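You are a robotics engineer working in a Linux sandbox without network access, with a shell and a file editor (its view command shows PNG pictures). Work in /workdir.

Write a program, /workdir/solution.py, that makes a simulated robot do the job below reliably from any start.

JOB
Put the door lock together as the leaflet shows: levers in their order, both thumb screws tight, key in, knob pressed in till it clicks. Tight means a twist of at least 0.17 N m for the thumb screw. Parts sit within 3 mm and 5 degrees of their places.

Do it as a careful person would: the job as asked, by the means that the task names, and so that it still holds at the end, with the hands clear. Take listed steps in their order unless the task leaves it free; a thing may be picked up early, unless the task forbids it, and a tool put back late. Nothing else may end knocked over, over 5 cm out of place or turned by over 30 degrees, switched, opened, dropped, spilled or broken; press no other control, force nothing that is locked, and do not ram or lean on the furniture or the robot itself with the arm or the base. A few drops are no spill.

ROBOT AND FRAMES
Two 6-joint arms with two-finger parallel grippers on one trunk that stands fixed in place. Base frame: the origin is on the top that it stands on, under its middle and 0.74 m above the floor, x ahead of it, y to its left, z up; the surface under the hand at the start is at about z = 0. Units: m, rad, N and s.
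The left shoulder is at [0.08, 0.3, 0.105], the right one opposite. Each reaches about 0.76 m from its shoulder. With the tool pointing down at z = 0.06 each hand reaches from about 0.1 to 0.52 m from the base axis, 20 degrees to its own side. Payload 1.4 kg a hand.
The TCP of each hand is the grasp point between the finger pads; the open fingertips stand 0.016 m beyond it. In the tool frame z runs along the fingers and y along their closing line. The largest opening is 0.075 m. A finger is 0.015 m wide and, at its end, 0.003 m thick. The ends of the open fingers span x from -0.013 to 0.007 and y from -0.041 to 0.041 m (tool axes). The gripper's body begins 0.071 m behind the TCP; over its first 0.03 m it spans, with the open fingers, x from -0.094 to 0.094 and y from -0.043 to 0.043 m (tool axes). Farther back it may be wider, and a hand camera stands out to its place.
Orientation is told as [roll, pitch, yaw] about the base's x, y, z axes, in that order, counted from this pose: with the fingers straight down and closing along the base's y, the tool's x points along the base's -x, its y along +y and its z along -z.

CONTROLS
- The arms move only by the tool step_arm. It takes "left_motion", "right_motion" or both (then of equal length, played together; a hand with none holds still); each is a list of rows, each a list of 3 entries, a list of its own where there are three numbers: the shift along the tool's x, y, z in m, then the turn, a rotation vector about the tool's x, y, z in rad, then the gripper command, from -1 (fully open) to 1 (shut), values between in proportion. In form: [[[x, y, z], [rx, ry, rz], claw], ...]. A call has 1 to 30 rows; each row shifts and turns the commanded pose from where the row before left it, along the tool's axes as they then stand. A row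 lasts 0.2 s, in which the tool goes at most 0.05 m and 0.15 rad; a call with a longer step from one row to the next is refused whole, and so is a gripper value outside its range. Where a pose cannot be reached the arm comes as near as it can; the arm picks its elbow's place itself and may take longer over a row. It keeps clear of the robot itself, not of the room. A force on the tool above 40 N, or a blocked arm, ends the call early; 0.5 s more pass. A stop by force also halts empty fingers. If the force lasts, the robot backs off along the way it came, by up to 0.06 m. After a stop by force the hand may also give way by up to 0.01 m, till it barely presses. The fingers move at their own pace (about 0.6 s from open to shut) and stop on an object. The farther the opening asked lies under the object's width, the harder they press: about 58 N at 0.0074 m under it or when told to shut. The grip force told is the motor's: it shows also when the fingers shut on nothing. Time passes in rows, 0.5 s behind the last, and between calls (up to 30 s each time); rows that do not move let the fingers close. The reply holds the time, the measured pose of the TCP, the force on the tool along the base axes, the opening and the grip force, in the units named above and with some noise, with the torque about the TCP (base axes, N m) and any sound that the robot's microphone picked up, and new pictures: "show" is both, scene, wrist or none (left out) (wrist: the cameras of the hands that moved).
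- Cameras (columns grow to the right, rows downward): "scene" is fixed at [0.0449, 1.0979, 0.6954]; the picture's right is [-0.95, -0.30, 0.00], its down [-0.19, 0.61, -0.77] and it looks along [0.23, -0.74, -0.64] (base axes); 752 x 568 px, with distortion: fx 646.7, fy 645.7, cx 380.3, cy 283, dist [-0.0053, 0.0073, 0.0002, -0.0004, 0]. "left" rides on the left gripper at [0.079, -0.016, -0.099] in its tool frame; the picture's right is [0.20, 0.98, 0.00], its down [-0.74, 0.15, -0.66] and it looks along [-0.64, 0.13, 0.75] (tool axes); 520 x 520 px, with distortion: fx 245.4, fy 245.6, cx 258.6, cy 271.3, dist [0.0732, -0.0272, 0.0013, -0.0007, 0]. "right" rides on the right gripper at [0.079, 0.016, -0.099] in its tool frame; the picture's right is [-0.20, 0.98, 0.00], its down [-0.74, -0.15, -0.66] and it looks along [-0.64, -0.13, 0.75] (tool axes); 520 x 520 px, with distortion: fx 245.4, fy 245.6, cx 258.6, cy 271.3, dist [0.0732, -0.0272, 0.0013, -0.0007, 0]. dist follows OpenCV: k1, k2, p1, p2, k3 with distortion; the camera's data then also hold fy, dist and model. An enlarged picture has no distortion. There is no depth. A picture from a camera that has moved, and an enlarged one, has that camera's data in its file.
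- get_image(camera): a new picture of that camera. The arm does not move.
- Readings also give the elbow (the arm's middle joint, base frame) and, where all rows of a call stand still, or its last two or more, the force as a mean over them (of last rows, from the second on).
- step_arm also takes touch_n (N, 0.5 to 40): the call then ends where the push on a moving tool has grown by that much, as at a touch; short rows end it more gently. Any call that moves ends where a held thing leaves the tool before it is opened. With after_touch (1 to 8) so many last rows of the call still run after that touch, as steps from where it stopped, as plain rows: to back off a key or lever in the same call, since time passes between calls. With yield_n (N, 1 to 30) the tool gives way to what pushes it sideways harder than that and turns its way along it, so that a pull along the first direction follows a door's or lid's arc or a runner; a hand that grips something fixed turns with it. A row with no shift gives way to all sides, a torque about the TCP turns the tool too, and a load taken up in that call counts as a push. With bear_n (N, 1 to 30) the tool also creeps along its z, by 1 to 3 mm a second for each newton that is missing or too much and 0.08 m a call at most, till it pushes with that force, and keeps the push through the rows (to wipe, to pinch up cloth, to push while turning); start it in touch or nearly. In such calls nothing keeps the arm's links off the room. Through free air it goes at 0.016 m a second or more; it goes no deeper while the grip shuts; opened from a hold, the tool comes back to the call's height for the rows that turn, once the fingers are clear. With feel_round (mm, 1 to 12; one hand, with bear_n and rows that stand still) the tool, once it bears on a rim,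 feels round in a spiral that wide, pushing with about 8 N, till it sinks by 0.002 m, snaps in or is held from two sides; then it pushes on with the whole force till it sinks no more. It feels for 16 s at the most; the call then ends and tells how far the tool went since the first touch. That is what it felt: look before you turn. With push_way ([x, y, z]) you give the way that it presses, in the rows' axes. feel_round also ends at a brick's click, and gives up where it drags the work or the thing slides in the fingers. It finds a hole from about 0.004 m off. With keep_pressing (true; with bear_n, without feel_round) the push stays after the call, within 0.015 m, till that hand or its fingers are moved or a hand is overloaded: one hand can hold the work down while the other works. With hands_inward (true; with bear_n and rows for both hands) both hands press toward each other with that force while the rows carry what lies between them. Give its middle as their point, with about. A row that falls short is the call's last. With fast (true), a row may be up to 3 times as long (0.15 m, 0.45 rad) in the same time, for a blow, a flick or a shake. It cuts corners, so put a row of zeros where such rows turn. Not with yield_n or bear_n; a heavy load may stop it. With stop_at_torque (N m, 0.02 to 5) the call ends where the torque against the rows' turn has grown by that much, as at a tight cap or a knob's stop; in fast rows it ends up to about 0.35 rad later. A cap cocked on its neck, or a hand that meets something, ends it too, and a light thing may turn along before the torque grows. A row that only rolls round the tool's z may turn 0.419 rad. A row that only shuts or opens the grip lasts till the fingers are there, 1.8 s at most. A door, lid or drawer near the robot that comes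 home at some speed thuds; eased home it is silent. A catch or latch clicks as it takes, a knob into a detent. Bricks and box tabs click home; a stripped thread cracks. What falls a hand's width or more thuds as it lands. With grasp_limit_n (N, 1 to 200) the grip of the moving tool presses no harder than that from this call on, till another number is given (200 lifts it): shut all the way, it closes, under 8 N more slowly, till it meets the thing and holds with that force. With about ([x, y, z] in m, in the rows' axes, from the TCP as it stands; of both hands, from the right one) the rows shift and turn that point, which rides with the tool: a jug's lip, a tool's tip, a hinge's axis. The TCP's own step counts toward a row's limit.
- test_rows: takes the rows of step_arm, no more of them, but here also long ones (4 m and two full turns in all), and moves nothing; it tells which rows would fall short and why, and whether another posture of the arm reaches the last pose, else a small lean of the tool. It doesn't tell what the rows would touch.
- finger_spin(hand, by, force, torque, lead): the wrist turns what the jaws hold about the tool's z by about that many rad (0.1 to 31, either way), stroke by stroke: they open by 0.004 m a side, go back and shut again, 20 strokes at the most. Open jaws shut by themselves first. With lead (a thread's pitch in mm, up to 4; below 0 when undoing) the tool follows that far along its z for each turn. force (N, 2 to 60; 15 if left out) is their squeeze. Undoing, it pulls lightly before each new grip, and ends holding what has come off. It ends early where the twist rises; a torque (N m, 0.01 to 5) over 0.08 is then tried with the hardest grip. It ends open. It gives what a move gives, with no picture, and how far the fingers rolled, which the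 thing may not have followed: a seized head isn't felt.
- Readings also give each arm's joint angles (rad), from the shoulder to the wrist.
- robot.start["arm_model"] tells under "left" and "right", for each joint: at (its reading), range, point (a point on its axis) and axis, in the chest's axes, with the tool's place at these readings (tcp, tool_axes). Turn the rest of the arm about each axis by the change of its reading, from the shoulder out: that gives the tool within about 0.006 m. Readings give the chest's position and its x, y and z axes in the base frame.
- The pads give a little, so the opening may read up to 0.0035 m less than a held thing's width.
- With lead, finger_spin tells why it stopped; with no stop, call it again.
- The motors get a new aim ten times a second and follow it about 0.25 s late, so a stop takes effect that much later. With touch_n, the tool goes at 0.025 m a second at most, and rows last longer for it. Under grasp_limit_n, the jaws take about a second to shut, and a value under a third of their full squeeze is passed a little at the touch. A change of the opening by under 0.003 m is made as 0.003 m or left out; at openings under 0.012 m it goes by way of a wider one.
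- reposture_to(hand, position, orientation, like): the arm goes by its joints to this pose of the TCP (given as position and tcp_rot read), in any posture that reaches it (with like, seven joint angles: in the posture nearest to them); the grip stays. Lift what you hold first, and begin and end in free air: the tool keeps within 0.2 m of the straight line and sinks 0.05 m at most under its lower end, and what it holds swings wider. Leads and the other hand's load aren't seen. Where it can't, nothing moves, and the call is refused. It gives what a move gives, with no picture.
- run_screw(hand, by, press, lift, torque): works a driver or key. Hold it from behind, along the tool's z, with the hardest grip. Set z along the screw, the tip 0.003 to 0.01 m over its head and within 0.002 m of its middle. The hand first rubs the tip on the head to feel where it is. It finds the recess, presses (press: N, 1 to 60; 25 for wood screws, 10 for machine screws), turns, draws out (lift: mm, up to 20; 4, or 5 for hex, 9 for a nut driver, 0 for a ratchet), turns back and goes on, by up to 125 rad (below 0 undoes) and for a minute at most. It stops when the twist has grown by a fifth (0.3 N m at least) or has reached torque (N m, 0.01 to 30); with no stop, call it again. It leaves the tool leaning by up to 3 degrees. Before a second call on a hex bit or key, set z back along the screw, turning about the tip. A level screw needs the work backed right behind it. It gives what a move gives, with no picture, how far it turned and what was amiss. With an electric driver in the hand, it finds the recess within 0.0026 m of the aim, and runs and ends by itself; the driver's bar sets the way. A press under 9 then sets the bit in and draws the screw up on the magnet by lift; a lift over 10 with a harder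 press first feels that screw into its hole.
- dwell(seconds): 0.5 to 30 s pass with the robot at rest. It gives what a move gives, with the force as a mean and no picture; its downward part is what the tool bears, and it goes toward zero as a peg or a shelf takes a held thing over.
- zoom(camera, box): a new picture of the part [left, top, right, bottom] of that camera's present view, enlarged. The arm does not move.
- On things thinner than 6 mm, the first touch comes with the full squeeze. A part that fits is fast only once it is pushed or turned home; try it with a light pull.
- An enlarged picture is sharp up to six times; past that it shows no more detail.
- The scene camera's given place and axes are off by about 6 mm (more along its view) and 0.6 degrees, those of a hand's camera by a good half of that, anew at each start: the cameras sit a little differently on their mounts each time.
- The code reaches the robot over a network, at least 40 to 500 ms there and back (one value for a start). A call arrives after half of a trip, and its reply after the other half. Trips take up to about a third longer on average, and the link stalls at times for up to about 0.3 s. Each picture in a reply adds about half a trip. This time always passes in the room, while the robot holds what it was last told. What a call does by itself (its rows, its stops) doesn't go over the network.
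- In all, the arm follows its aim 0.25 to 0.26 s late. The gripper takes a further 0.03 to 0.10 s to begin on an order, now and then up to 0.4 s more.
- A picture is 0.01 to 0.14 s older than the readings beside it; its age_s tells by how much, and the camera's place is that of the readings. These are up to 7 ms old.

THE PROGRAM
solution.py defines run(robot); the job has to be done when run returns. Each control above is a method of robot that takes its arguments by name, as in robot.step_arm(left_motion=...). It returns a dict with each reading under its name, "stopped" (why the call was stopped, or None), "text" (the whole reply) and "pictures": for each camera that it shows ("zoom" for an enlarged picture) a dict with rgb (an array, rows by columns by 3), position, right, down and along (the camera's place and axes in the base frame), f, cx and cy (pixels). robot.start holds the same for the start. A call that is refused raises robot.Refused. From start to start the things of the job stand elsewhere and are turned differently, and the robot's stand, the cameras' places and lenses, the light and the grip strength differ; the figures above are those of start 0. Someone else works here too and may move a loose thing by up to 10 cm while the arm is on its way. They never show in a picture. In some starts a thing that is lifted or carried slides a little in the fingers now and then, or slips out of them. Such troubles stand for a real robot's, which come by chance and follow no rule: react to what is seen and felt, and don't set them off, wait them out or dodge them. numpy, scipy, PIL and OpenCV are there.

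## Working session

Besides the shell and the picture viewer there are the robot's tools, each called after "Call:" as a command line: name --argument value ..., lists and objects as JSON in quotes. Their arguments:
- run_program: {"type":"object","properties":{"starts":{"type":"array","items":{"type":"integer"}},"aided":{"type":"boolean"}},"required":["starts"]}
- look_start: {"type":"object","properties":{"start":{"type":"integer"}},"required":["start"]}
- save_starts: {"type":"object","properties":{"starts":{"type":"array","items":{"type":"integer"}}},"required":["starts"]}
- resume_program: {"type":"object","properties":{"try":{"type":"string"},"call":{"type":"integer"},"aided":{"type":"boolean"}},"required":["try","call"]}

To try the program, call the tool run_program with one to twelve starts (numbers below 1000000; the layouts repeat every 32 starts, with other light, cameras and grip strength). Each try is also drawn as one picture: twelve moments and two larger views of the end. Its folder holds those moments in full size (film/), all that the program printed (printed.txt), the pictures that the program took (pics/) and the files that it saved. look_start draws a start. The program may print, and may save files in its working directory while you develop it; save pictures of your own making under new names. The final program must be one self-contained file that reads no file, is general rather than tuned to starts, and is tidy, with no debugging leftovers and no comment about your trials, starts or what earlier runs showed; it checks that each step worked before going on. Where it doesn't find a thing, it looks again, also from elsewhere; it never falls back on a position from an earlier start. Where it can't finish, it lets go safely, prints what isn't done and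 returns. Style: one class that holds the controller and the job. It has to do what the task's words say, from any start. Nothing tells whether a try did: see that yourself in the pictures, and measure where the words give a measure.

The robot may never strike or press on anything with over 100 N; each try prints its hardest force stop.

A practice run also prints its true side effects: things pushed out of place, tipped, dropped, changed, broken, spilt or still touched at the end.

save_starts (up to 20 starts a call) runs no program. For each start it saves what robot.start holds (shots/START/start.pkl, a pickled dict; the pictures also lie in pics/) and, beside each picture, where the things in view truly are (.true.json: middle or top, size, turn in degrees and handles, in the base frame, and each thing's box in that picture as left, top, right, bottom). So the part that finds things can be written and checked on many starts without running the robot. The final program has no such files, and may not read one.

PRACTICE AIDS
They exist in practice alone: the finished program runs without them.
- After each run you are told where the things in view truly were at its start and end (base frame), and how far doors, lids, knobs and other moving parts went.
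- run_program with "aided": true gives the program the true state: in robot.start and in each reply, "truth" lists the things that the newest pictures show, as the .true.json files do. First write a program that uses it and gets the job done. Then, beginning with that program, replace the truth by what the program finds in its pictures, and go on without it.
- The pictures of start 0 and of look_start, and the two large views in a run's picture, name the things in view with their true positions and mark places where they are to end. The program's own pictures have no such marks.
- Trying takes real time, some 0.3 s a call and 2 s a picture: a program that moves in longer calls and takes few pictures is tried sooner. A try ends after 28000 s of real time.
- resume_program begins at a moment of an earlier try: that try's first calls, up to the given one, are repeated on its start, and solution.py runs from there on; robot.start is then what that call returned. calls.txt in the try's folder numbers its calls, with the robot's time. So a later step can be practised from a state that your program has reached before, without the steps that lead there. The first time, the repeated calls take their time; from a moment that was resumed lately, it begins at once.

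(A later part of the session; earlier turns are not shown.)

```bash
cd /workdir; cat src/p5_see.py
```

```text
    # ------------------------------------------------------------ looking

    def look(self, point, radius):
        """An enlarged picture of the hand camera round a point."""
        seen = carry(inv(self.tool() @ self.lens()), point)
        lens = self.robot.start['pictures']['left']
        size, slope = np.array(lens['rgb'].shape[1::-1]), seen[:2] / max(seen[2], 0.02)
        bend = 1 + min(slope @ slope, 1.5) * lens['dist'][0]
        half = np.clip(lens['f'] * radius / max(seen[2], 0.02), size.min() / 12, size.min() / 2)
        centre = np.clip((lens['cx'], lens['cy']) + lens['f'] * slope * bend, half, size - half)
        box = np.round(np.r_[centre - half, centre + half]).astype(int).tolist()
        view = make_view(self.robot.zoom(camera='left', box=box)['pictures']['zoom'])
        self.q = view.q = self.solve(view.pose @ inv(self.mount), self.q, self.chain, margin=-0.1)[0]
        view.pose = self.tool() @ self.lens()
        return view

    def overlook(self, point):
        """An enlarged picture of the scene camera round a point on the lock, its pose corrected by the lock; or None."""
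        whole, first = make_view(self.robot.start['pictures']['scene']), self.scene is None
        whole.pose = self.stand @ whole.pose if first else self.scene
        half = np.array(whole.rgb.shape[1::-1]) / (8 if first else 12)
        box = np.round(np.tile(project(whole, point)[0], 2) + np.r_[-half, half]).astype(int).tolist()
        view = make_view(self.robot.zoom(camera='scene', box=box)['pictures']['zoom'])
        view.pose, view.tool = whole.pose @ inv(pose_of(self.robot.start['pictures']['scene'])) @ view.pose, self.tool()
        marks = joined(self.fixed + self.lock()[1:] if first else self.lock(), self.case.middle, 0.2)
        fit = track(view, marks, np.eye(4), *((12, 2) if first else (1, 0.2)), self.apart_from(view, marks))
        if fit.score < 0.35:
            return None
        self.scene, view.pose = inv(fit.pose) @ whole.pose, inv(fit.pose) @ view.pose
        return self.overlook(point) if first else view

    def hand_in(self, view):
        """The fingers and the gripper's body as things (shape, pose) in a view."""
        tool = view.pose @ inv(self.lens()) if view.tool is None else view.tool
        fingers = [(finger, tool @ pose(side * self.gap / 2 * Y)) for finger, side in zip(self.fingers, (1, -1))]
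        return fingers + [(self.body, tool)]

    def in_the_way(self, view, *skip):
        """What may hide a part in a view. Flat battens are left out."""
        hand = self.hand_in(view)
        things = [thing for thing in self.known(*skip) if thing[0].core is not None or not 0 < thing[0].high[2] < 8 * MM]
        if self.held and self.held.name not in skip:
            things.append((self.held.shape, hand[-1][1] @ self.held.grip))
        return hand + things

    def apart_from(self, view, marks):
        """What may hide some marks in a view."""
        return [thing for thing in self.in_the_way(view) if not any(thing is mark for mark in marks.members)]

    def lock(self):
        """The case and, once it is on, the cover."""
        return self.fixed[:1] + [self.things[name] for name in self.seated if name == 'cover']

    def see_fingers(self):
        """Learn from the open fingers how the camera truly sits on the hand."""
        view = self.look(self.tool()[:3, 3], 0.06)
        view.pose = self.mount
        both = joined([(finger, pose(side * self.gap / 2 * Y)) for finger, side in zip(self.fingers, (1, -1))], 0 * Z, 0.1)
        starts = pose(3 * MM * np.vstack([0 * X, np.eye(3), -np.eye(3)]))
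        fit = max((refine(view, both, start, spread(4, 0.3), (), (6, 4, 2, 1, 0.7), np.eye(4)) for start in starts),
                  key=lambda fit: fit.score)
        if fit.score > 0.45:
            doubt = np.linalg.inv(spread(0.4, 0.3))
            shift = np.eye(6)
            shift[:3, 3:] = np.cross(np.eye(3), self.mount[:3, 3]).T
            self.flaws[5] = twist_to(self.mount, inv(fit.pose) @ self.mount, self.mount[:3, 3])
            self.mount_seen = self.flaws[5].copy(), np.linalg.inv(shift @ doubt @ shift.T)
        return fit.score > 0.45

    def anchor(self, view, shift=2.5, angle=1):
        """Correct the view's pose and the arm's model by the case and the board, where enough of them is in sight."""
        pivot = ground(view, np.array(view.rgb.shape[1::-1]) / 2)
        marks = joined(self.fixed + self.lock()[1:], pivot, 0.2)
        others = self.apart_from(view, marks)
        fit = track(view, marks, np.eye(4), shift, angle, others)
        if fit.score < 0.4 or fit.count < 300:
            return False
        fit = refine(view, marks, fit.pose, spread(20, 5), others, (1, 0.7))
        seen = inv(fit.pose) @ view.pose
        rates = self.jacobian(*self.arm(view.q)[1:], pivot)
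        doubt = 6 * np.linalg.inv(fit.info) + 0.0008 ** 2 * rates @ rates.T + np.linalg.inv(spread(0.15, 0.04))
        self.sightings.append((view.q, self.way, seen, pivot, np.linalg.inv(np.linalg.cholesky(doubt))))
        self.local = np.eye(4)
        self.calibrate()
        view.pose = self.tool() @ self.lens()
        fit = refine(view, marks, view.pose @ inv(seen), spread(0.7, 0.2), self.apart_from(view, marks), (1, 0.7), np.eye(4))
        self.local = inv(fit.pose)
        view.pose = self.local @ view.pose
        return True

    def vantages(self, point, reach, slopes, skip=(), aim=(27, 0)):
        """Joint angles, clear of everything, from which the camera sees a point so far up and aside; their slopes."""
        ways = [(h, s, r) for s in slopes for h in range(0, 360, 30 if s else 360) for r in range(0, 360, 30)]
        frames = Rotation.from_euler('ZXZ', np.array(ways) + (0, 180, 0), degrees=True).as_matrix()
        cameras = pose(point - reach * frames[:, :, 2], frames @ turn(-np.array([*aim, 0]) * DEG))
        q, reached = self.solve(cameras @ inv(self.lens()), margin=0.08)
        things = [thing for thing in self.known(*skip) + self.bounds if thing[0].high[2] > 0]
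        aside = norm((np.linspace(point, cameras[:, :3, 3], 9)[:5] - carry(self.stand, self.points[0]))[..., :2])
        reached &= aside.min(0) >= np.minimum(0.085, aside[0])  # the shoulder hides nothing
        reached &= [ok and in_sight(point[None] + 8 * MM * Z, eye, things)[0] for ok, eye in zip(reached, cameras[:, :3, 3])]
        reached &= self.elbow_room(q) > 0.025
        if reached.any():
            reached[reached] = self.clearance(q[reached], max(self.gap, self.opening), most=0.02) > 0.015
        return q[reached], np.array(ways)[reached, 1]

    def view_of(self, point, reach, radius, slope=28, unlike=(), skip=()):
        """Move to where the camera sees a point at about this slope, from another side than before, and look."""
        best = np.inf, None
        for stretch, aim, extra in ((1, (27, 0), 0), (0.8, (27, 0), 0.7), (1.25, (27, 0), 0.7),
                                    (1, (20, 28), 1.5), (1, (20, -28), 1.5), (0.62, (27, 0), 2.5),
                                    (1.5, (27, 0), 2.5), (1.3, (15, 30), 2.5), (1.3, (15, -30), 2.5)):
            if best[0] <= extra + 1.5:
                break
            q, slopes = self.vantages(point, reach * stretch, (0, 15, 28, 40, 52), skip, aim)
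            if len(q):
                cost = 0.6 * norm((q - self.q) * (1, 1, 1, 1, 1, 0.4)) + ((slopes - slope) / 18) ** 2 + extra
                ways = unit((self.arm(q)[0] @ self.lens())[:, :3, 3] - point)
                for before in unlike:
                    cost += 4 * np.exp(-(norm(ways - unit(before.pose[:3, 3] - point)) / 0.5) ** 2)
                best = min(best, (cost.min(), q[cost.argmin()]), key=lambda each: each[0])
        return self.look(point, radius) if best[1] is not None and self.travel(best[1]) else None

    # ------------------------------------------------------------ finding the lock and its parts

    def case_in(self, view):
        """The pose of the case in a view, tried from the darkest places on; or None."""
        rows, columns = np.mgrid[40:view.rgb.shape[0]:55, 40:view.rgb.shape[1]:55].reshape(2, -1)
        hand, spots = self.hand_in(view), ground(view, np.c_[columns, rows], 0.015)
        dark = cv2.blur(view.rgb.max(2), (41, 41))[rows, columns] + 255.0 * ~in_sight(spots, view.pose[:3, 3], hand)
        for _ in range(6):
            spot = spots[dark.argmin()]
            dark[norm(spots - spot) < 0.07] += 255
            guesses = lying_about(self.case, [np.eye(3)], 1, spot * (1, 1, 0))[0][::2]
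            fits = [refine(view, self.case, place, spread(20, 4), hand, (8, 6, 4, 3, 2, 1), most=800)
                    for _, place in slide(view, self.case, guesses, 0.07, hand, shrink=6, level=True)[:5]]
            fit = max(fits, key=lambda each: each.score)
            if fit.score > 0.47 and fit.share > 0.8 and fit.count > 150:
                return fit.pose
        return None

    def find_lock(self):
        """Find the case, take it for the frame of reference and learn the arm's flaws from several sights of it."""
        for out, heading, reach in ((0.3, -10, 0.3), (0.3, -10, 0.36), (0.3, -40, 0.3),
                                    (0.3, 20, 0.3), (0.4, -10, 0.3), (0.3, 50, 0.3)):
            view = self.view_of(self.points[0] * (1, 1, 0) + out * turn(Z * heading * DEG)[:, 0], reach, 0.2, 0)
            place = view and self.case_in(view)
            if place is not None:
                break
        else:
            raise Stuck('the lock case was not found')
        level = pose(place[:3, 3] * (1, 1, 0), turn(Z * np.arctan2(place[1, 0], place[0, 0])))
        self.stand = inv(level) @ self.stand
        self.fixed = [(shape, np.eye(4)) for shape in [self.case] + board_shapes()]
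        self.foot = self.stand @ pose(self.points[0] * (1, 1, 0))
        self.bounds = [(block(-42, 42, -42, 42, 0, 140), self.foot),  # the shoulder
                       (block(-38, 38, -102, 102, 0, 22), self.foot),  # its plate
                       (block(-490, 55, -10, 200, -5, 300), LEAFLET)]  # wherever the leaflet may stand
        fingers, view.pose = self.see_fingers(), inv(place) @ view.pose
        self.anchor(view)
        for reach, slopes in ((0.25, (0, 20)), (0.38, (50,)), (0.36, (35, 50)),
                              (0.25, (20, 35)), (0.42, (50,)), (0.3, (20, 35, 50))):
            q = self.vantages(self.case.middle, reach, slopes)[0]
            if len(q):
                apart = [norm((q - before) * (2, 1, 1, 1, 1, 0.5)) for before in [self.q] + [each[0] for each in self.sightings]]
                self.travel(q[np.min(apart, 0).argmax()])
                fingers = fingers or self.see_fingers()
                self.anchor(self.look(self.case.middle, 0.13), 8, 2.5)
        if len(self.sightings) < 3:
            raise Stuck('the lock case could not be seen well')

    def leaflet_in(self, view):
        """The pose of the leaflet's corner in a view, or None. Of like fits the outermost counts, not a printed line."""
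        sheet, others = block(-420, 0, 0, 0.3, 0, 297), self.hand_in(view) + self.fixed
        starts = [slide(view, sheet, [pose(x * X) @ LEAFLET], 0.012, others, level=True)[0][1]
                  for x in np.arange(-0.06, 0.06, 0.012)]
        fits = [refine(view, sheet, start, spread((9, 9, 0.5), (1, 0.3, 1.5)), others) for start in starts]
        least = max(0.62, 0.85 * max(fit.score for fit in fits))
        return max((fit.pose for fit in fits if fit.score > least and fit.info[0, 0] > 4e6),
                   key=lambda place: place[0, 3], default=None)

    def find_leaflet(self):
        """Narrow down the room that is left to the leaflet."""
        views = []
        for _ in range(3):
            view = self.view_of(LEAFLET[:3, 3] * (1, 1, 0) - 0.03 * Y, 0.32, 0.2, 10, views)
            if view:
                views.append(view)
                self.anchor(view, 4, 1)
                place = self.leaflet_in(view)
                if place is not None:
                    self.bounds[-1] = block(-440, 10, -5, 200, -5, 300), place
                    return

    def remainder(self, view, *skip):
        """A view with all blanked out that the hand and the known things account for."""
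        eye, size = view.pose[:3, 3], view.rgb.shape[:2]
        scale = px_per_mm(view, ground(view, np.array(size[::-1]) / 2))
        grid = ground(view, np.mgrid[1:size[0]:4, 1:size[1]:4][::-1].reshape(2, -1).T, 0.002)
        solid = [thing for thing in self.in_the_way(view, *skip) if not any(thing is mark for mark in self.fixed)]
        free = in_sight(grid, eye, solid + self.bounds) & (unit(eye - grid)[:, 2] > 0.4) & (norm(grid - self.foot[:3, 3]) < REACH)
        free &= (np.abs(carry(inv(self.stand), grid)[:, :2] - FIELD.mean(0)) < np.ptp(FIELD, axis=0) / 2).all(1)
        mask = cv2.resize(free.reshape(len(range(1, size[0], 4)), -1).astype(np.uint8), size[::-1])
        edges = outline(joined(self.fixed, 0 * Z, 1), np.eye(4), eye, solid)[0]
        return altered(blanked(view, cv2.erode(mask, disc(3 * scale + 5)), edges, 1.6 * scale + 2), scale=scale)

    @staticmethod
    def cluster_at(view, spot):
        """The points of the cluster of sharp edges at a spot in a remainder, or None. Mere lines do not count."""
        strong, blobs = sharp(view), []
        labels = ndimage.label(cv2.dilate(strong, disc(7 * view.scale)))[0] * strong
        for label in np.flatnonzero(np.bincount(labels.ravel())[1:] > 50 * view.scale) + 1:
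            tensors = view.tensor[labels == label]
            xx, xy, yy = (tensors / (tensors[:, :1] + tensors[:, 2:])).mean(0)
            points = ground(view, np.argwhere(labels == label)[:, ::-1], spot[2])
            if np.hypot(xx - yy, 2 * xy) < 0.9 and norm(points - spot).min() < 0.035:
                blobs.append(points[norm(points - spot) < 0.16])
        return min(blobs, key=lambda points: (norm(points - spot).min() + 0.012) / len(points) ** 0.5, default=None)

    def judge(self, view, name, place, prior, widths):
        """Fit a part to a view (widths in mm); its merit tells how well the edges of both account for each other."""
        shape = self.parts[name].shape
        scale = px_per_mm(view, carry(place, shape.middle))
        fit = refine(view, shape, place, prior, view.others, np.maximum(scale * np.array(widths), 0.7))
        fit.merit = fit.bulk = 0.0
        if fit.count and len(view.sharp):
            skin = carry(fit.pose, shape.skin[::1 + len(shape.skin) // 400])
            near = cKDTree(project(view, skin)[0]).query(view.sharp)[0] < 7 * scale
            met = cKDTree(project(view, fit.points)[0]).query(view.sharp)[0] < scale + 2
            shown = min(fit.share, fit.count * 0.8 * MM / shape.size)
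            fit.merit, fit.bulk = fit.score * (shown * (met & near).sum() / (near.sum() + 3)) ** 0.5, met.sum() / scale
        return fit

    def triangulate(self, views, name, place):
        """Fit a part to each of some views in turn, each fit being what the next one expects."""
        part, fits = self.parts[name], []
        prior, shape = spread((8, 8, 5), 9, part.sway), part.shape
        rounds = [(2.5, 1.3, 0.6)] + [(3, 1.6, 0.8, 0.4, 0.25)] * (len(views) - 1) + [(1.3, 0.6, 0.25)]
        for view, widths in zip([*views, views[0]], rounds):
            fits.append(self.judge(view, name, place, prior, widths))
            place, prior = fits[-1].pose, loosened(fits[-1].info, spread(0.7, 0.3, part.sway))
        top = carry(place, 0.8 * shape.high * Z)
        at_home = any(norm(top - carry(home, 0.8 * shape.high * Z)) < 0.008 for home in part.homes)
        if at_home:  # its rest holds its foot, and hides much of it
            foot = part.homes[0][:3, 3]
            place = pose(foot, turn(np.cross(place[:3, 2], unit(top - foot))) @ place[:3, :3])
        room = self.room(carry(place, shape.skin) + 3 * MM * Z, self.missing() + [name])
        afloat, sunk, merits = max(room.min() - 5.5 * MM, 0), np.mean(room <= 0), np.array([fit.merit for fit in fits[1:]])
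        merit = (merits.mean() + merits.min()) / 2 * np.exp(-afloat / 0.012) * (1 - sunk) * (1 + 0.35 * at_home)
        hues = [hue_at(view, shape, place, view.others) for view in views] if part.hue and merit > 0.2 else []
        merit *= max((0.7 + 0.3 * np.exp(-((hue - part.hue) / 14) ** 2) for hue in hues if hue is not None), default=1)
        return NS(name=name, pose=place, merit=merit, worth=merit * sum(fit.bulk for fit in fits[1:]) ** 0.2)

    def identify(self, views, spot):
        """Fits of the loose parts to what some views show round a spot, the best first."""
        screws = sorted((name for name in self.parts if 'screw' in name), key=lambda name: self.merits.get(name, 0))
        names = [name for name in self.parts if self.merits.get(name, 0) < 1 and name != screws[1]]
        plain, found = [self.remainder(view, *self.missing()) for view in views], []
        shown = {name: [coiled(view, spot) for view in plain] if name == 'spring' else plain for name in names}
        for view in {id(view): view for each in shown.values() for view in each}.values():
            view.others, view.sharp = self.in_the_way(view, *self.missing()), np.argwhere(sharp(view))[::5, ::-1]
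        for k, view in enumerate(plain):
            points = self.cluster_at(view, spot)
            if points is None:
                continue
            middle, span = (points.min(0) + points.max(0)) / 2, norm(np.ptp(points, axis=0))
            spots = [np.r_[middle[:2], level] for level in self.levels(middle)]
            for name in names:
                part, turns = self.parts[name], shown[name][k:] + shown[name][:k]
                many = 10 if part.shape.size < 0.05 and name != 'spring' else 2
                reach, shrink = min(abs(span - 0.9 * part.shape.size) / 2 + 0.014, 0.07), int(np.clip(2.6 * view.scale, 3, 8))
                starts = [place for at in spots if span > 0.4 * part.shape.size
                          for guesses in lying_about(part.shape, part.rests, part.fold, at)
                          for _, place in slide(turns[0], part.shape, guesses, reach, turns[0].others, shrink, level=True)[:many]]
                starts += [home for home in part.homes if norm(home[:2, 3] - spot[:2]) < 0.07]
                prior = spread((10, 10, 4), 9, part.sway)
                found += [(self.judge(turns[0], name, start, prior, (3.5, 2, 1, 0.5)), name, turns) for start in starts]
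        found.sort(key=lambda each: -each[0].merit * each[0].bulk ** 0.2)
        fits = sorted((self.triangulate(turns, name, fit.pose) for fit, name, turns in found[:14]), key=lambda fit: -fit.worth)
        return self.polish(fits, shown) if fits else fits

    def polish(self, fits, shown):
        """Try the best fits turned about and jostled, as long as they leave room for doubt."""
        for trial, about in enumerate([2 * Z, Z, -Z, 2 * X, 2 * Y] + [0 * Z] * 24):
            if not 0.08 < fits[0].merit < 0.5 + 0.1 * (trial < 11):
                break
            best = fits[min(trial % 3 // 2 * (trial > 4), len(fits) - 1)]
            part, turns = self.parts[best.name], shown[best.name][::(-1) ** trial]
            jolts = self.chance.normal(size=(6, 6)) * np.minimum((0, 0, 0.004, 0.2, 0.2, 0.003 / part.shape.size), part.sway)
            place = nudged(best.pose, np.r_[0 * Z, best.pose[:3, :3] @ about * np.pi / 2], carry(best.pose, part.shape.middle))
            guesses = nudged(place, jolts * (not about.any()), carry(place, part.shape.middle))
            start = slide(turns[0], part.shape, guesses, 0.01, turns[0].others, 4, level=True)[0][1]
            fits = sorted(fits + [self.triangulate(turns, best.name, start)], key=lambda fit: -fit.worth)
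        return fits

    def levels(self, spot):
        """The heights of the surfaces round a spot."""
        heights, around = np.arange(46, -13, -1) * MM, spot * (1, 1, 0) + 0.008 * np.array([X, Y, -X, -Y])
        tops = heights[(self.room(around[:, None] + np.outer(heights - MM / 2, Z), self.missing()) <= 0).argmax(1)]
        return np.unique(np.r_[tops, min(tops.min(), 0)])

    def busy_spots(self, views):
        """Points on the table, and how densely edges of more than one direction that nothing accounts for lie round each."""
        grid = np.mgrid[FIELD[0, 0]:FIELD[1, 0]:0.005, FIELD[0, 1]:FIELD[1, 1]:0.005, 0.02:0.021]
        spots = carry(self.stand, grid.reshape(3, -1).T)
        total, count = np.zeros(len(spots)), 0.5
        for view in views:
            rest, pixels = self.remainder(view), project(view, spots)[0]
            edges = rest.tensor * (sharp(rest) / (rest.tensor[..., 0] + rest.tensor[..., 2] + 1))[..., None].astype(np.float32)
            xx, xy, yy = cv2.GaussianBlur(edges, (0, 0), 9 * rest.scale).transpose(2, 0, 1) * rest.scale
            seen = in_picture(rest, pixels)
            x, y = np.round(pixels[seen]).astype(int).T
            total[seen] += (xx + yy - np.hypot(xx - yy, 2 * xy))[y, x]
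            count = count + seen
        return spots, total / count

    def missing(self):
        """The parts whose place is not surely known."""
        return [name for name, part in self.parts.items() if self.merits.get(name, 0) < part.sure]

    def examine(self, spot):
        """Look at a spot from two sides and note the parts that lie there."""
        views, radius = [], 0.125
        for _ in range(2):
            view = self.view_of(spot, 0.24, 0.15, unlike=views)
            if view is None:
                continue
            self.anchor(view)
            if not views:
                points = self.cluster_at(self.remainder(view, *self.missing()), spot)
                if points is None:
                    continue
                spot, radius = (points.min(0) + points.max(0)) / 2, np.clip(norm(np.ptp(points, axis=0)) / 2 + 0.035, 0.06, 0.125)
            views.append(self.look(spot, radius))
        while views and self.missing():
            fits = self.identify(views, spot)
            if not fits or not self.believe(fits[0]):
                return
            if distance(self.parts[fits[0].name].shape, carry(inv(fits[0].pose), spot[None]), 0.02)[0] < 0.02:
                return

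    def believe(self, fit):
        """Note a fit if it is better than what is known of that part and of that place. Tells whether it was."""
        part = self.parts[fit.name]
        middle = carry(fit.pose, part.shape.middle)
        rivals = [name for name, (shape, place) in self.things.items()
                  if name == fit.name or norm(carry(place, shape.middle) - middle) < 0.008]
        if fit.merit <= max([part.clear] + [self.merits[name] for name in rivals]):
            return False
        for name in rivals:
            self.forget(name)
        self.note(fit.name, fit.pose, fit.merit)
        return True

    def search(self, centres, tries):
        """Look down on these places, then closely at the busiest spots, till no part is missing or so many were in vain."""
        views = []
        for centre in centres:
            view = self.view_of(np.array([*centre[:2], 0]), 0.32, 0.2, 0)
            if view:
                self.anchor(view, 4, 1)
                views.append(view)
        spots, heat = self.busy_spots(views)
        for home in [home for name in self.missing() for home in self.parts[name].homes[:1]]:
            heat[norm((spots - home[:3, 3])[:, :2]).argmin()] += 0.15
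        while self.missing() and tries and heat.max() > 0.01:
            spot, before = spots[heat.argmax()], dict(self.merits)
            self.examine(spot)
            tries -= self.merits == before
            heat[norm(spots - spot) < 0.03] = 0
            for shape, place in (self.things[name] for name in self.merits if self.merits[name] != before.get(name)):
                heat *= distance(shape, carry(inv(place), spots), 0.04) ** 3 / 0.04 ** 3
        return not self.missing()

    def find_parts(self, near=None):
        """Find the parts that are missing: near a place if one is given, then all over the table."""
        around = [] if near is None else [near + 0.1 * turn(Z * a * DEG)[:, 0] for a in (45, 135, 225, 315)]
        if not (around and (self.search([near], 2) or self.search(around, 4))):
            for xs, ys in (((0.22, 0.01, -0.2, -0.41), (-0.14, 0.1)), ((-0.45, -0.3, -0.1, 0.12, 0.3), (0.2, -0.02, -0.2))):
                self.search([(x, y) for i, x in enumerate(xs) for y in ys[::(-1) ** i]], 9)
                if len(self.things) == len(self.parts):
                    break
        self.merits, self.floor = {name: max(merit, self.parts[name].sure) for name, merit in self.merits.items()}, TABLE

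    def note(self, name, place, merit=1.0):
        self.things[name], self.merits[name] = (self.parts[name].shape, place), merit

    def forget(self, name):
        self.things.pop(name, None)
        self.merits.pop(name, None)
```

```bash
cd /workdir; head -c 29000 src/p6_work.py
```

```text
    # ------------------------------------------------------------ choosing a grip

    def rate(self, name, tools, openings, rise):
        """What it costs to have the tool at a part in these poses, with these openings, and to come there from so far above."""
        cost = np.full(tools.shape[:-2], np.inf)
        openings = np.round(openings + np.zeros(cost.shape), 3)
        live = np.flatnonzero((tools[..., 2, 2] < -0.25) & (np.abs(tools[..., 2, 1]) < 0.45) & (tools[..., 2, 3] > TABLE))
        if len(live):
            tools, openings = tools.reshape(-1, 4, 4)[live], openings.ravel()[live]
            q, reached = self.solve(tools, margin=0.06)
            above, high = self.solve(pose(rise * Z) @ tools, q)
            room = np.zeros(len(live))
            for opening in np.unique(openings[reached & high]):
                some = reached & high & (openings == opening)
                room[some] = self.clearance(q[some], opening, [name], 0.005)
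            edge = np.minimum(np.minimum(q, above) - self.limits[:, 0], self.limits[:, 1] - np.maximum(q, above))
            strain = np.sum(np.maximum(1 - edge / 0.3, 0) ** 2, -1) + (lean_of(tools) / 0.45) ** 2
            strain += (np.maximum(0.02 - self.elbow_room(q), 0) / 0.01) ** 2
            strain += (np.maximum(2 * STRETCHED - q[:, 2], 0) / 0.15) ** 2 + (tools[:, 2, 1] / 0.15) ** 2
            cost.ravel()[live] = np.where(room > 0.4 * MM, strain + 2.5 * MM / np.maximum(room, 0.4 * MM), np.inf)
        return cost

    def takings(self, name, place, onward):
        """For each grip, the best way to take a part from a pose: its cost, the tool's pose and the jaws' slack.
        Where room is short, the jaws come down narrower, aslant, off the middle or less deep."""
        part = self.parts[name]
        tools, extra = (place @ part.turns)[:, None] @ part.grips, 0
        if len(part.turns) == 1:
            skews = pose(TIP * Z) @ spun(np.outer((0, -9, 9, -18, 18), X) * DEG) @ pose(-TIP * Z)
            tools = pose(np.outer((0, 1, 1, 2, 2), Z) * 1.5 * MM)[:, None] @ tools @ skews[:, None]
            extra = np.array([0, 1.5, 1.5, 3, 3])[:, None]
        elif name == 'knob':  # the jaws square up its spindle, however it has rolled
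            rolls = np.arange(0, 360, 18)
            tools = (place @ spun(np.outer(rolls, Z) * DEG))[:, None] @ part.grips
            extra = np.where((rolls % 90 > 0)[:, None] & (part.widths > 0.02), np.inf, 0)
        each = np.arange(len(part.grips))
        best = NS(cost=np.full(len(each), np.inf), tool=tools[0].copy(), slack=np.zeros(len(each)))
        tight = [(10, side * aside, up, price)
                 for aside, up, price in ((4, 0, 3), (4.5, 1.5, 5), (6, 1.5, 8), (8, 2, 12)) for side in (1, -1)]
        for slack, aside, up, price in [(14, 0, 0, 0), (6, 0, 0, 1.5)] + tight:
            if (best.cost + onward).min() > price + 5:
                tried = pose(up * MM * Z) @ tools @ pose(aside * MM * Y)
                gaps = (slack,) if aside else (slack, 2)  # the jaws need room to close, too
                costs = np.max([self.rate(name, tried, part.widths + gap * MM, 0.025) for gap in gaps], 0) + extra + price
                gain = costs.min(0) < best.cost
                best.cost[gain], best.tool[gain] = costs.min(0)[gain], tried[costs.argmin(0), each][gain]
                best.slack[gain] = slack * MM
        return best

    def screening(self, q, point):
        """From 0 to 1, how surely the arm at these joint angles hides a point from the scene camera."""
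        tool, _, joints = self.arm(q)
        links = [np.linspace(joints[:, i], joints[:, i + 1], 7, axis=1) for i in range(1, 5)]
        hand = carry(tool, np.array([(-44, 0, -130), (-60, 0, -85), (-20, 0, -85), (-15, 0, -50)]) * MM)
        way = unit(carry(self.stand, self.robot.start['pictures']['scene']['position']) - point)
        return np.interp(norm(np.cross(np.hstack(links + [hand]) - point, way)).min(1), (0.035, 0.06), (1, 0))

    def settings(self, name):
        """For each grip, the best way to let a part go in the lock: its cost and the part's pose."""
        part = self.parts[name]
        drops = np.array([0, 1.5, 3, 5] if name == 'spring' or 'lever' in name else [0]) * MM
        rise = pose(part.proud * Z * ('screw' in name))
        places = (pose(np.outer(drops, Z))[:, None] @ part.seat @ part.turns[::1 + len(part.turns) // 48]).reshape(-1, 4, 4)
        tools = rise @ places[:, None] @ part.grips
        costs = self.rate(name, tools, part.widths + self.berth(), self.entry(name, part.seat) + 0.008)
        costs += np.repeat(drops / 0.004, len(places) // len(drops))[:, None]
        costs += (np.maximum(lean_of(tools) - 40 * DEG, 0) / (7 * DEG)) ** 2  # a wrist that leans far cannot push straight down
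        if name == 'knob' or 'screw' in name:
            aslant = np.isfinite(costs) & (lean_of(tools) > ASLANT)
            costs[aslant] += 6 * self.screening(self.solve(tools[aslant])[0], part.seat[:3, 3] + 0.01 * Z)
        return costs.min(0), places[costs.argmin(0)]

    def berth(self):
        """How much the jaws open to let a part go in the lock."""
        return 0.014 if 'cover' in self.seated else 0.005

    def entry(self, name, place):
        """How far above a pose a part is clear of everything."""
        heights = np.arange(0, 0.06, MM)
        near = self.room(carry(pose(np.outer(heights, Z)) @ place, self.parts[name].shape.skin), [name], 0.005).min(1) < 4.2 * MM
        return heights[near].max(initial=2 * MM) - MM

    def stages(self, name, rests):
        """Poses on a free spot of the board in which a part lies in one of these ways."""
        part, places = self.parts[name], []
        spots = np.mgrid[-0.36:0.37:0.015, -0.14:0.15:0.015, 0.003:0.004].reshape(3, -1).T
        free = [distance(shape, carry(inv(place), spots), part.shape.size / 2 + 0.035)
                for shape, place in self.known(name) if shape is not self.fixed[1][0]]
        free = np.minimum(np.min(free, 0), ((0.4, 0.19) - np.abs(spots[:, :2])).min(1))
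        handy = np.abs(norm(spots - self.foot[:3, 3]) - 0.33) / 5 + norm(spots) / 40
        spot = spots[np.argmax(free - handy)] * (1, 1, 0)
        for rest in rests:
            place = pose(spot - np.r_[(rest @ part.shape.middle)[:2], (part.shape.tree.data @ rest[2]).min() - 1.25 * MM], rest)
            places += list(nudged(place, np.outer(np.arange(0, 360, 30) * DEG, np.eye(6)[5]), spot))
        return np.array(places)

    def plan(self, name, failures):
        """How to take a part and where to let it go: in the lock, or first on the board if no one grip serves for both.
        After failures other grips get their turn. Gives None if the hand cannot take the part."""
        part, place = self.parts[name], self.things[name][1]
        setting, goals = self.settings(name)
        ways = self.takings(name, place, setting)
        taking, tools = ways.cost + self.chance.random(len(ways.cost)) * 3 * failures, ways.tool
        final = (ways.cost + setting + part.costs).min() < 14
        if not final:
            stages = self.stages(name, part.steady)
            between = self.rate(name, stages[:, None] @ part.grips, part.widths + 0.01, 0.025) + part.costs / 2
            onward = setting
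            for _ in range(2):
                costs = between + (between + onward).min(1, keepdims=True) + 6
                onward = np.minimum(setting, costs.min(0))
            final = (taking + setting).min() <= (taking + costs.min(0)).min()
            if not final:
                setting, goals = costs.min(0), stages[costs.argmin(0)]
        total = taking + setting + part.costs
        for best in np.argsort(total)[:min(np.isfinite(total).sum(), 25)]:
            if self.allowed(np.array([self.above(tools[best], rise) for rise in (0.045, 0.02, 0)])):
                miss = twist_to(place @ part.turns @ part.grips[best], tools[best], tools[best, :3, 3])
                turned = place @ part.turns[norm(miss * (9, 9, 9, 1, 1, 1)).argmin()]
                return NS(name=name, place=turned, tool=tools[best], index=best, slack=ways.slack[best], goal=goals[best],
                          final=final, clear=part.clear * max(1 - 0.1 * failures, 0.7))
        return None

    # ------------------------------------------------------------ taking and placing

    def shift(self, goal, pace=0.004, free=True):
        """Move the tool straight to a pose."""
        return self.glide(self.line_to(goal), pace, free)

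    def settle(self, goal):
        """Move the tool straight to a pose in free air and bring it to rest exactly there."""
        self.shift(goal)
        for _ in range(3):
            self.shake(self.solve(goal, self.q)[0])
            if norm((self.tool() - goal)[:3, 3]) < 2 * MM:
                break

    def lift(self, rise):
        """Draw the hand straight up by a vector, making up for the sag under a load."""
        goal = pose(rise) @ self.tool()
        for _ in range(3):
            line = pose(np.outer(np.arange(1, 6) / 5, (goal - self.tool())[:3, 3])) @ self.tool()
            self.glide(self.solve(line, self.q, firm=0.3)[0], 0.005)
            if (goal - self.tool())[2, 3] < 4 * MM:
                break

    def above(self, tool, rise):
        """Joint angles with the tool so far above a pose, leaning if it must."""
        return self.solve(pose(rise * Z) @ tool, self.solve(tool)[0], firm=0.2, margin=0.05)[0]

    def resight(self, view, name, expected, prior, others):
        """The fit of a part near an expected pose; `prior` holds the doubts in mm and degrees."""
        part = self.parts[name]
        shown = coiled(view, expected[:3, 3]) if name == 'spring' else view
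        return track(shown, part.shape, expected, *prior, others)

    def grasp(self, plan):
        """Close the jaws on a part as planned, looking on the way down. Tells whether they hold it."""
        name, part = plan.name, self.parts[plan.name]
        place, tool, pad = plan.place, plan.tool, (TIP - 0.005) * Z
        grip, width = inv(part.grips[plan.index]), part.widths[plan.index]
        self.opening, self.clicked = min(width + plan.slack, WIDE), False
        if not self.travel(self.above(tool, 0.045)):
            return False
        self.anchor(self.look(place[:3, 3], 0.2))
        doubts = (3, 3, 0.1 if name == 'spring' else 1.5), (2, 2, 3)
        for rise in (0.014, 0.006):
            view = self.look(carry(place, part.shape.middle), part.shape.size / 2 + 0.025)
            fit = self.resight(view, name, place, doubts, self.in_the_way(view, name))
            if fit.score < plan.clear:
                return False
            tool = nudged(tool, twist_to(place, fit.pose, carry(tool, pad)) * (1, 1, 1, 0, 0, 1), carry(tool, pad))
            place = fit.pose
            self.note(name, place)
            self.settle(pose(rise * Z) @ tool)
        self.shift(tool, 0.003, False)
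        lying = inv(self.tool()) @ place
        self.set_fingers(0)
        if not self.gripping(width):
            self.let_go(width + plan.slack)
            return False
        ball = width > 0.045  # the jaws square up anything else
        grip = nudged(grip, twist_to(grip, lying, pad) * (1, 0, 1, ball, 1, ball), pad)
        self.held = NS(name=name, shape=part.shape, grip=grip, width=width, sag=0.0, score=0.0, sunk=False)
        self.forget(name)
        return True

    def take(self, plan):
        """Pick a part up and learn how the arm sags under it. Tells whether it is in the hand."""
        if not self.grasp(plan):
            return False
        unloaded, way = self.bias, plan.place[:3, 2] if plan.name == 'key' and plan.place[2, 2] > 0.9 else Z
        self.lift((self.entry(plan.name, self.tool() @ self.held.grip) + 0.016) * way)
        self.settle(self.tool())
        self.held.sag = self.bias - unloaded
        return self.holding()

    def straighten(self, plan):
        """Turn a part to its place where it stands. Tells whether the jaws got hold of it."""
        if self.grasp(plan):
            tool = plan.goal @ inv(self.held.grip)
            self.shift(tool, 0.002, False)
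            self.shake(self.solve(tool, self.q)[0], WRIST, False)
        return self.holding()

    def gripping(self, width):
        """Whether the jaws have stopped on something about so wide."""
        return abs(self.gap + MM - width) < min(4 * MM, width / 2)

    def holding(self):
        return self.held is not None and self.gripping(self.held.width)

    def let_go(self, opening):
        """Slacken the arm, open the jaws, a little at first so that nothing rolls off, and draw the hand up."""
        self.bias = self.bias - (self.held.sag if self.held else 0)
        if self.holding():
            self.play(np.linspace(self.command, self.q + self.bias, 4)[1:])
            self.note(self.held.name, self.tool() @ self.held.grip)
            self.set_fingers(self.held.width + 0.005)
        if opening > self.opening + MM:
            self.set_fingers(max(opening, self.gap + 0.004))
        self.held = None
        self.lift(0.03 * Z)

    def see_grip(self, view, doubts):
        """Measure how the part sits in the hand, with ever wider doubts (mm, degrees) while it seems to have slid."""
        held, tool, best = self.held, view.pose @ inv(self.lens()), None
        others = [(shape, inv(tool) @ place) for shape, place in self.in_the_way(view, held.name)]
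        least = self.parts[held.name].clear
        for shift, angle in doubts:
            prior = (shift, 0.3, 0.1 if held.name == 'spring' else shift), (1 + angle / 3, angle, 1 + angle / 3)
            fit = self.resight(altered(view, pose=self.lens()), held.name, held.grip, prior, others)
            best = fit if best is None or fit.score > 1.2 * best.score else best
            if best.score > max(1.3 * least, 0.8 * held.score):
                break
        if best.score > least:
            held.grip, held.score = best.pose, best.score

    def see_held(self):
        """Take a close look at the part in the hand."""
        shape = self.held.shape
        self.see_grip(self.look(carry(self.tool() @ self.held.grip, shape.middle), shape.size / 2 + 0.015), ((2, 4), (5, 10)))

    def see_twice(self, near):
        """Measure how a part held aslant sits in the hand. The hand camera alone tells its lean poorly, and its turn worse."""
        held, part, place = self.held, self.parts[self.held.name], self.tool() @ self.held.grip
        far, entered = self.overlook(carry(place, 0.01 * Z)), (place - part.seat)[2, 3] < part.sill + MM
        rolls = (0, -10, 10, -20, 20) if held.name == 'knob' and not entered else (0,)
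        for views in ([far, near], [near])[far is None:]:
            found = self.locate(held.name, views, place @ spun(np.outer(rolls, Z) * DEG))
            if found is not None:
                others = self.in_the_way(views[0], held.name)
                fit = refine(views[0], held.shape, found, spread(0.3, (0.3, 0.3, 8)), others, (2, 1, 0.7))
                if fit.score > part.clear:  # too little of an entered spindle shows to tell its turn anew
                    held.grip = inv(self.tool()) @ fit.pose @ spun(entered * turn_of(inv(fit.pose) @ place) * Z)
                    return

    def see_lock(self, view):
        """Correct the arm's model for the present posture by the lock alone, or by the board where the cover hides it."""
        veiled = self.held and self.held.name == 'cover'
        marks, shown = joined(self.fixed if veiled else self.lock(), self.tool()[:3, 3], 0.2), view
        if self.held:
            edges = outline(self.held.shape, view.pose @ inv(self.lens()) @ self.held.grip, view.pose[:3, 3])[0]
            shown = blanked(view, view.mask, edges, 1.3 * px_per_mm(view, marks.middle) + 2)
        fit = refine(shown, marks, np.eye(4), spread(1.5, 0.5), self.apart_from(view, marks), (3, 1.5, 1, 0.7), self.local)
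        seen = fit.score > 0.3 and norm(carry(inv(fit.pose) @ self.local, marks.middle) - marks.middle) < 5 * MM
        if seen:
            self.local, view.pose = inv(fit.pose) @ self.local, inv(fit.pose) @ view.pose
        self.blind = 0 if seen else self.blind + 1
        if self.blind > 20:
            raise Stuck('the lock is no longer seen in its place')
        return seen

    def see_board(self):
        """Note how the board lies under the case, which has some play between its battens."""
        view, marks = self.look(self.case.middle, 0.12), joined(self.fixed[1:], self.case.middle, 0.2)
        if self.see_lock(view):
            play = spread((1, 1, 0.01), (0.005, 0.005, 0.5))
            fit = refine(view, marks, np.eye(4), play, self.apart_from(view, marks), (2, 1, 0.7))
            if fit.score > 0.4:
                self.fixed[1:] = [(shape, fit.pose @ place) for shape, place in self.fixed[1:]]

    def watch(self):
        """See the lock and the part in the hand in one picture; gives the part's pose."""
        held, view = self.held, self.look(self.case.middle, 0.12)
        aslant = held.name == 'knob' or 'screw' in held.name and lean_of(held.grip) > ASLANT
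        if not (aslant or held.sunk or held.name == 'spring'):
            self.see_grip(view, ((0.7, 1), (2.5, 4)))
        self.see_lock(view)
        if aslant and not held.sunk:
            self.see_twice(view)
        return self.tool() @ held.grip

    def over(self, goal, level, q=None):
        """Joint angles that put the held part's foot so far over its goal; only shoulder and wrist are moved for it."""
        q, free, weight = np.array(self.q if q is None else q), (SHOULDER + WRIST) > 0, np.array([1, 1, 1, 0.005, 0.005, 0.05])
        for _ in range(3):
            tool, axes, points = self.arm(q, self.way)
            at = carry(tool @ self.held.grip, self.held.foot)
            miss = twist_to(tool @ self.held.grip, pose(level * Z) @ goal, at)
            q[free] += np.linalg.lstsq(self.jacobian(axes, points, at)[:, free] * weight[:, None], miss * weight, rcond=None)[0]
        return q

    def height(self, goal):
        """How far the held part's foot is seen to stand above its goal."""
        return (carry(self.watch(), self.held.foot) - carry(goal, self.held.foot))[2]

    def line_up(self, goal, sill):
        """Trim the wrist till the shoulder's arc takes the held part through the point so far above its goal."""
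        held = self.held
        for trim in range(9):
            height = self.height(goal)
            q = self.over(goal, sill)
            meets = self.arm(np.where(SHOULDER, q, self.q), self.way)[0] @ held.grip
            if norm((carry(meets, held.sole) - carry(goal, held.sole))[:, :2]).max() > (0.3 + 0.07 * trim) * MM:
                self.shake(q, WRIST)
            elif height < sill + 7 * MM:
                return
            if not sill + 1.5 * MM < height < sill + 7 * MM and not self.dip(self.over(goal, sill + 4 * MM)[1], True):
                return

    def sink(self, goal, sill, doubt):
        """Lower the held part by stages, jiggling it where it catches. Gives the height at which it stays, 0 if it is in."""
        held, height, caught = self.held, self.height(goal), 0
        tips = (carry(goal, held.foot) - carry(goal @ inv(held.grip), TIP * Z))[2]  # below a lever, they land on the one before
        proud = max(self.parts[held.name].proud, tips)
        for _ in range(12):
            level = max(min(height - 6 * MM, sill - 3 * MM), proud - 3 * MM)
            free = self.dip(self.over(goal, level)[1])
            height, before = self.height(goal), height
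            caught = 0 if free else 1 if height < before - 2 * MM else caught + 1
            held.sunk = held.name in ('key', 'knob') and height < 0.018
            if height < proud + (-MM, 0.8 * MM, 1.6 * MM + doubt)[caught]:
                return 0.0
            if caught == 2 or not self.holding():
                break
            if caught:
                self.shake(self.over(goal, height), WRIST, False, 4, 0.015)
            else:
                self.shake(self.over(goal, max(height - 3 * MM, 0)), WRIST, False)
        return height

    def lower(self, goal, misses):
        """Lower the held part to a pose from above, lining it up by sight. Tells whether it got there.
        Where it catches, it is tried on a spiral round the pose, which goes on after so many earlier misses."""
        held, part = self.held, self.parts[self.held.name]
        heights = carry(goal, held.shape.skin)[:, 2]
        held.sole = held.shape.skin[heights < heights.min() + 2 * MM]
        held.foot, sill = (held.sole.min(0) + held.sole.max(0)) / 2, part.sill - (goal - part.seat)[2, 3]
        square = pose(0.016 * Z * (held.name == 'knob')) @ goal  # the shoulder's arc leans the part, except here
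        for _ in range(3):
            grip = held.grip
            level = max(sill, self.entry(held.name, goal) - 2 * MM) + 0.009
            hover = self.over(goal, level, self.solve(square @ inv(grip), self.q)[0])
            self.glide(hover[None], 0.005)
            self.shake(hover)
            self.watch()
            if norm(turn_of(held.grip @ inv(grip))) < 3 * DEG:
                break
        aim, rim = goal, sill - 4 * MM
        for attempt in range(5):
            if not self.holding():
                break
            lead = part.lead * (1 + attempt / 3)
            self.line_up(pose(lead * np.sign(sill - rim)) @ aim, sill)
            sill = self.sink(pose(-lead) @ aim, sill, 0.3 * MM * attempt)
            if not sill:
                return True
            aim = pose(0.5 * MM * (misses + attempt) ** 0.6 * turn(2.4 * (misses + attempt) * Z)[:, 0]) @ goal
            self.dip(self.over(aim, sill + 4 * MM)[1], True)
        return False

    def insert(self, goal):
        """Bring the held part to a pose, starting over where it jams. Tells whether it got there."""
        held = self.held
        for misses in (0, 4, 8):
            if self.travel(self.above(goal @ inv(held.grip), self.entry(held.name, goal) + 0.018)) and self.holding():
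                self.anchor(self.look(self.case.middle, 0.16), 4, 1.5)
                self.see_held()
                if self.lower(goal, misses):
                    return True
            if not self.holding():
                break
            held.sunk = False
            self.lift((self.entry(held.name, self.tool() @ held.grip) + 0.012) * Z)
        return False

    def put_down(self, goal=None):
        """Set the held part down on the board and let it go, in the handiest pose if none is given."""
        held, part = self.held, self.parts[self.held.name]
        if goal is None:
            steady = (self.stages(held.name, part.steady)[:, None] @ part.turns).reshape(-1, 4, 4)
            stages = np.vstack([self.stages(held.name, [(self.tool() @ held.grip)[:3, :3]]), steady])
            costs = self.rate(held.name, stages @ inv(held.grip), held.width + 0.01, 0.025)
            costs[:-len(steady)] += 50  # as it is held, if no steady way is within reach
            goal = stages[costs.argmin()]
        if any(self.holding() and self.travel(self.above(goal @ inv(held.grip), 0.03)) for _ in range(2)):
            self.anchor(self.look(goal[:3, 3], 0.2))
            self.see_held()
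            self.settle(pose(0.009 * Z) @ goal @ inv(held.grip))
            self.shift(pose(-2 * MM * Z) @ goal @ inv(held.grip), 0.002, False)
        self.let_go(held.width + 0.018)

    def locate(self, name, views, guesses):
        """The pose of a part that fits best to some views, starting from each guess; or None."""
        part, found = self.parts[name], []
        for place in guesses:
            prior, scores = spread(1.5, 2, part.sway), []
            for k, view in enumerate(views + views[:-1]):
                shown = coiled(view, place[:3, 3]) if name == 'spring' else view
                fit = refine(shown, part.shape, place, prior, self.in_the_way(view, name), (3, 1.5, 1, 0.7)[k // len(views):])
                place, prior = fit.pose, loosened(fit.info, spread(0.3, 0.2, part.sway))
                scores.append(fit.score)
            found.append((np.mean(scores[-len(views):]), place))
        score, place = max(found, key=lambda each: each[0])
        return place if score > part.clear else None

    def sits(self, name, proud, leeway):
        """Look whether a part sits in its place, or at most so far above it; in doubt, look from other sides too."""
        part, left, views, place = self.parts[name], self.things[name][1], [], None
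        middle = carry(part.seat, part.shape.middle)
        seat = part.seat @ part.turns[norm(twist_to(part.seat @ part.turns, left, middle)[:, 3:]).argmin()]
        guesses = seat, left, pose(0.004 * Z) @ seat
        if name == 'spring':  # or it leans on the latch bolt
            guesses = seat, nudged(seat, np.array([0, 0, 0, 0, -27 * DEG, 0]), middle - 0.013 * X)
        for attempt in range(3):
            view = self.view_of(middle, 0.2, 0.12, 35, views, [name]) if attempt else self.look(self.case.middle, 0.12)
            if view and (self.anchor(view) if attempt else self.see_lock(view)):
                views.append(view)
                place = self.locate(name, views, guesses)
                if place is not None:
                    self.note(name, place)
                    miss = twist_to(seat, place, middle)
                    miss[2] -= np.clip(miss[2], -2.5 * MM * (name == 'cover'), proud)  # its rim looks like the case's
                    miss *= (0.7, 0.7, 1, 0.6, 0.6, 1) if name == 'key' else 1  # it leans in its hole
                    miss[0] *= 0.4 if name == 'spring' else 1  # its ends are seen poorly, and are hemmed in
                    tilt = norm(np.cross(seat[:3, 2], place[:3, 2])) if part.fold == np.inf else norm(miss[3:])
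                    if norm(miss[:3]) < 2.2 * MM * leeway and tilt < 4 * DEG * leeway:
                        self.note(name, pose(np.clip((place - seat)[2, 3], 0, proud) * Z) @ seat)
                        return True
        if place is None:
            self.forget(name)
        return False

    def fit_part(self, name):
        """Put a part in its place, finding it again and taking it anew where that is needed."""
        part, last, failures = self.parts[name], None, 0
        for _ in range(8):
            if name not in self.things:
                part.sure = part.clear * max(1.2, 1 + 0.2 * failures)
                self.find_parts(last)
            if name not in self.things:
                raise Stuck(f'the {name} was not found')
            last, plan = carry(self.things[name][1], part.shape.middle), self.plan(name, failures)
            caught = name == 'key' and norm(last - carry(part.seat, part.shape.middle)) < 0.006  # its bit is under the cover
            taken = plan is not None and (self.straighten(plan) if caught else self.take(plan))
            if taken and not (plan.final or caught):
                self.put_down(plan.goal)
            elif taken and (caught or self.insert(plan.goal)):
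                self.let_go(self.held.width + self.berth())
                if self.sits(name, part.proud + 2 * MM * (part.proud > 2 * MM), min(1 + 0.15 * failures, 1.4)):
                    self.seated.append(name)
                    self.see_board()
                    return
            elif self.holding():
                self.put_down()
            else:
                self.forget(name)
                if self.held:
                    self.let_go(WIDE / 2)
            failures += not taken or plan.final
            last = self.tool()[:3, 3] if taken else last
        raise Stuck(f'the {name} would not go into its place')
```

```bash
cd /workdir; tail -c +29001 src/p6_work.py; cat src/p7_job.py
```

```text
    # ------------------------------------------------------------ tightening and pressing

    def upright(self, tip):
        """The tool's pose with the fingers straight down, their tips at a point and the wrist unrolled."""
        tools = pose(tip + TIP * Z) @ spun(np.outer(np.arange(0, 360, 5) * DEG, Z)) @ spun(np.pi * Y)
        q, reached = self.solve(tools)
        return tools[np.argmin(np.abs(q[:, 5]) + 9 * ~reached)]

    def come_over(self, tool, opening):
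        """Bring the empty hand to rest just above a pose at the lock, checking by sight."""
        self.opening = opening
        if not any(self.travel(self.above(tool, rise)) for rise in (0.03, 0.04)):
            raise Stuck('the hand found no way to the lock')
        self.anchor(self.look(self.case.middle, 0.15))
        self.settle(pose(0.014 * Z) @ tool)
        self.see_lock(self.look(self.case.middle, 0.12))
        self.settle(pose(0.005 * Z) @ tool)

    def tighten(self, name):
        """Turn a screw down in strokes till the jaws slip on its head with enough twist. Tells whether it got tight."""
        arc = self.upright(carry(self.parts[name].seat, 0.0167 * Z)) @ spun(np.outer(np.linspace(-1.65, 1.65, 34), Z))
        self.come_over(arc[0], 0.034)
        self.shift(arc[0], 0.003, False)
        path, twists, idle, squeeze, tight = self.solve(arc)[0], [0.0], [], 40, False
        for stroke in range(24):
            if stroke:
                self.set_fingers(0, grasp_limit_n=squeeze if stroke > 2 else 15)
            self.glide(path[1:], 0.04, False)
            stopped = self.reply['stopped']
            (twists if stroke else idle).append(self.reply['left_wrist_torque'][2])  # idle strokes show the arm's own friction
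            self.set_fingers(0.034, grasp_limit_n=200)
            friction = np.mean(np.abs(idle))
            tight = stroke > 3 and sorted(twists)[-2] - friction > TIGHT
            if tight or stopped:
                break
            squeeze += 8 * bool(TIGHT / 2 < twists[-1] - friction < TIGHT)
            self.glide(path[-2::-1], 0.042, False)
            idle.append(self.reply['left_wrist_torque'][2])
            self.shake(path[0])
        self.lift(0.03 * Z)
        return tight

    def press(self, name):
        """Press on a part's top with the fingertips, ever harder, till it clicks. Tells whether it did."""
        shape, place = self.things[name]
        tool = self.upright(carry(place, shape.high[2] * Z))
        self.come_over(tool, 0.012)
        self.shift(pose(-2 * MM * Z) @ tool, 0.002, False)
        rest = self.command
        _, axes, points = self.arm(self.q)
        give = -self.jacobian(axes, points, carry(tool, TIP * Z))[2] / STIFFNESS
        for force in range(8, 37, 4):
            if not self.play(np.linspace(self.command, rest + force * give, 5)[1:]) or self.clicked:
                break
        if not self.astray:
            self.play(np.linspace(self.command, rest, 9)[1:])
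        self.lift(0.025 * Z)
        return self.clicked

    # ------------------------------------------------------------ the job

    def fasten(self, name):
        """Tighten a screw that is set in; set it in anew if it does not take."""
        for _ in range(3):
            if self.tighten(name):
                self.note(name, self.parts[name].seat)
                return
            if not self.sits(name, 7 * MM, 1.4):
                self.seated.remove(name)
                self.fit_part(name)
        raise Stuck(f'the {name} would not get tight')

    def click_in(self, name):
        """Press a part till it has been heard to click."""
        if not (self.clicked or self.press(name) or self.press(name)):
            raise Stuck(f'the {name} did not click')

    def withdraw(self):
        """Set down what the hand holds and take the hand away from the lock."""
        if self.holding():
            self.lift((self.entry(self.held.name, self.tool() @ self.held.grip) + 0.012) * Z)
            self.put_down()
        self.held = None
        self.travel(self.home)

    def work(self):
        """Do the steps of the leaflet in their order."""
        steps = [(f'put in the {name}', self.fit_part, name) for name in self.parts]
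        steps[-2:-2] = [(f'tighten the {name}', self.fasten, name) for name in ('first screw', 'second screw')]
        steps.append(('press the knob in', self.click_in, 'knob'))
        try:
            self.find_lock()
            self.find_leaflet()
            self.find_parts()
            while steps:
                _, step, name = steps[0]
                step(name)
                steps.pop(0)
            print('The lock is put together.')
        except (Stuck, self.robot.Refused, ValueError) as trouble:
            print(f'Stopped: {trouble}. Not done: ' + ', '.join(step[0] for step in steps) + '.')
        try:
            self.withdraw()
        except (self.robot.Refused, ValueError) as trouble:
            print(f'The hand could not be taken away: {trouble}.')


def run(robot):
    Locksmith(robot).work()
```

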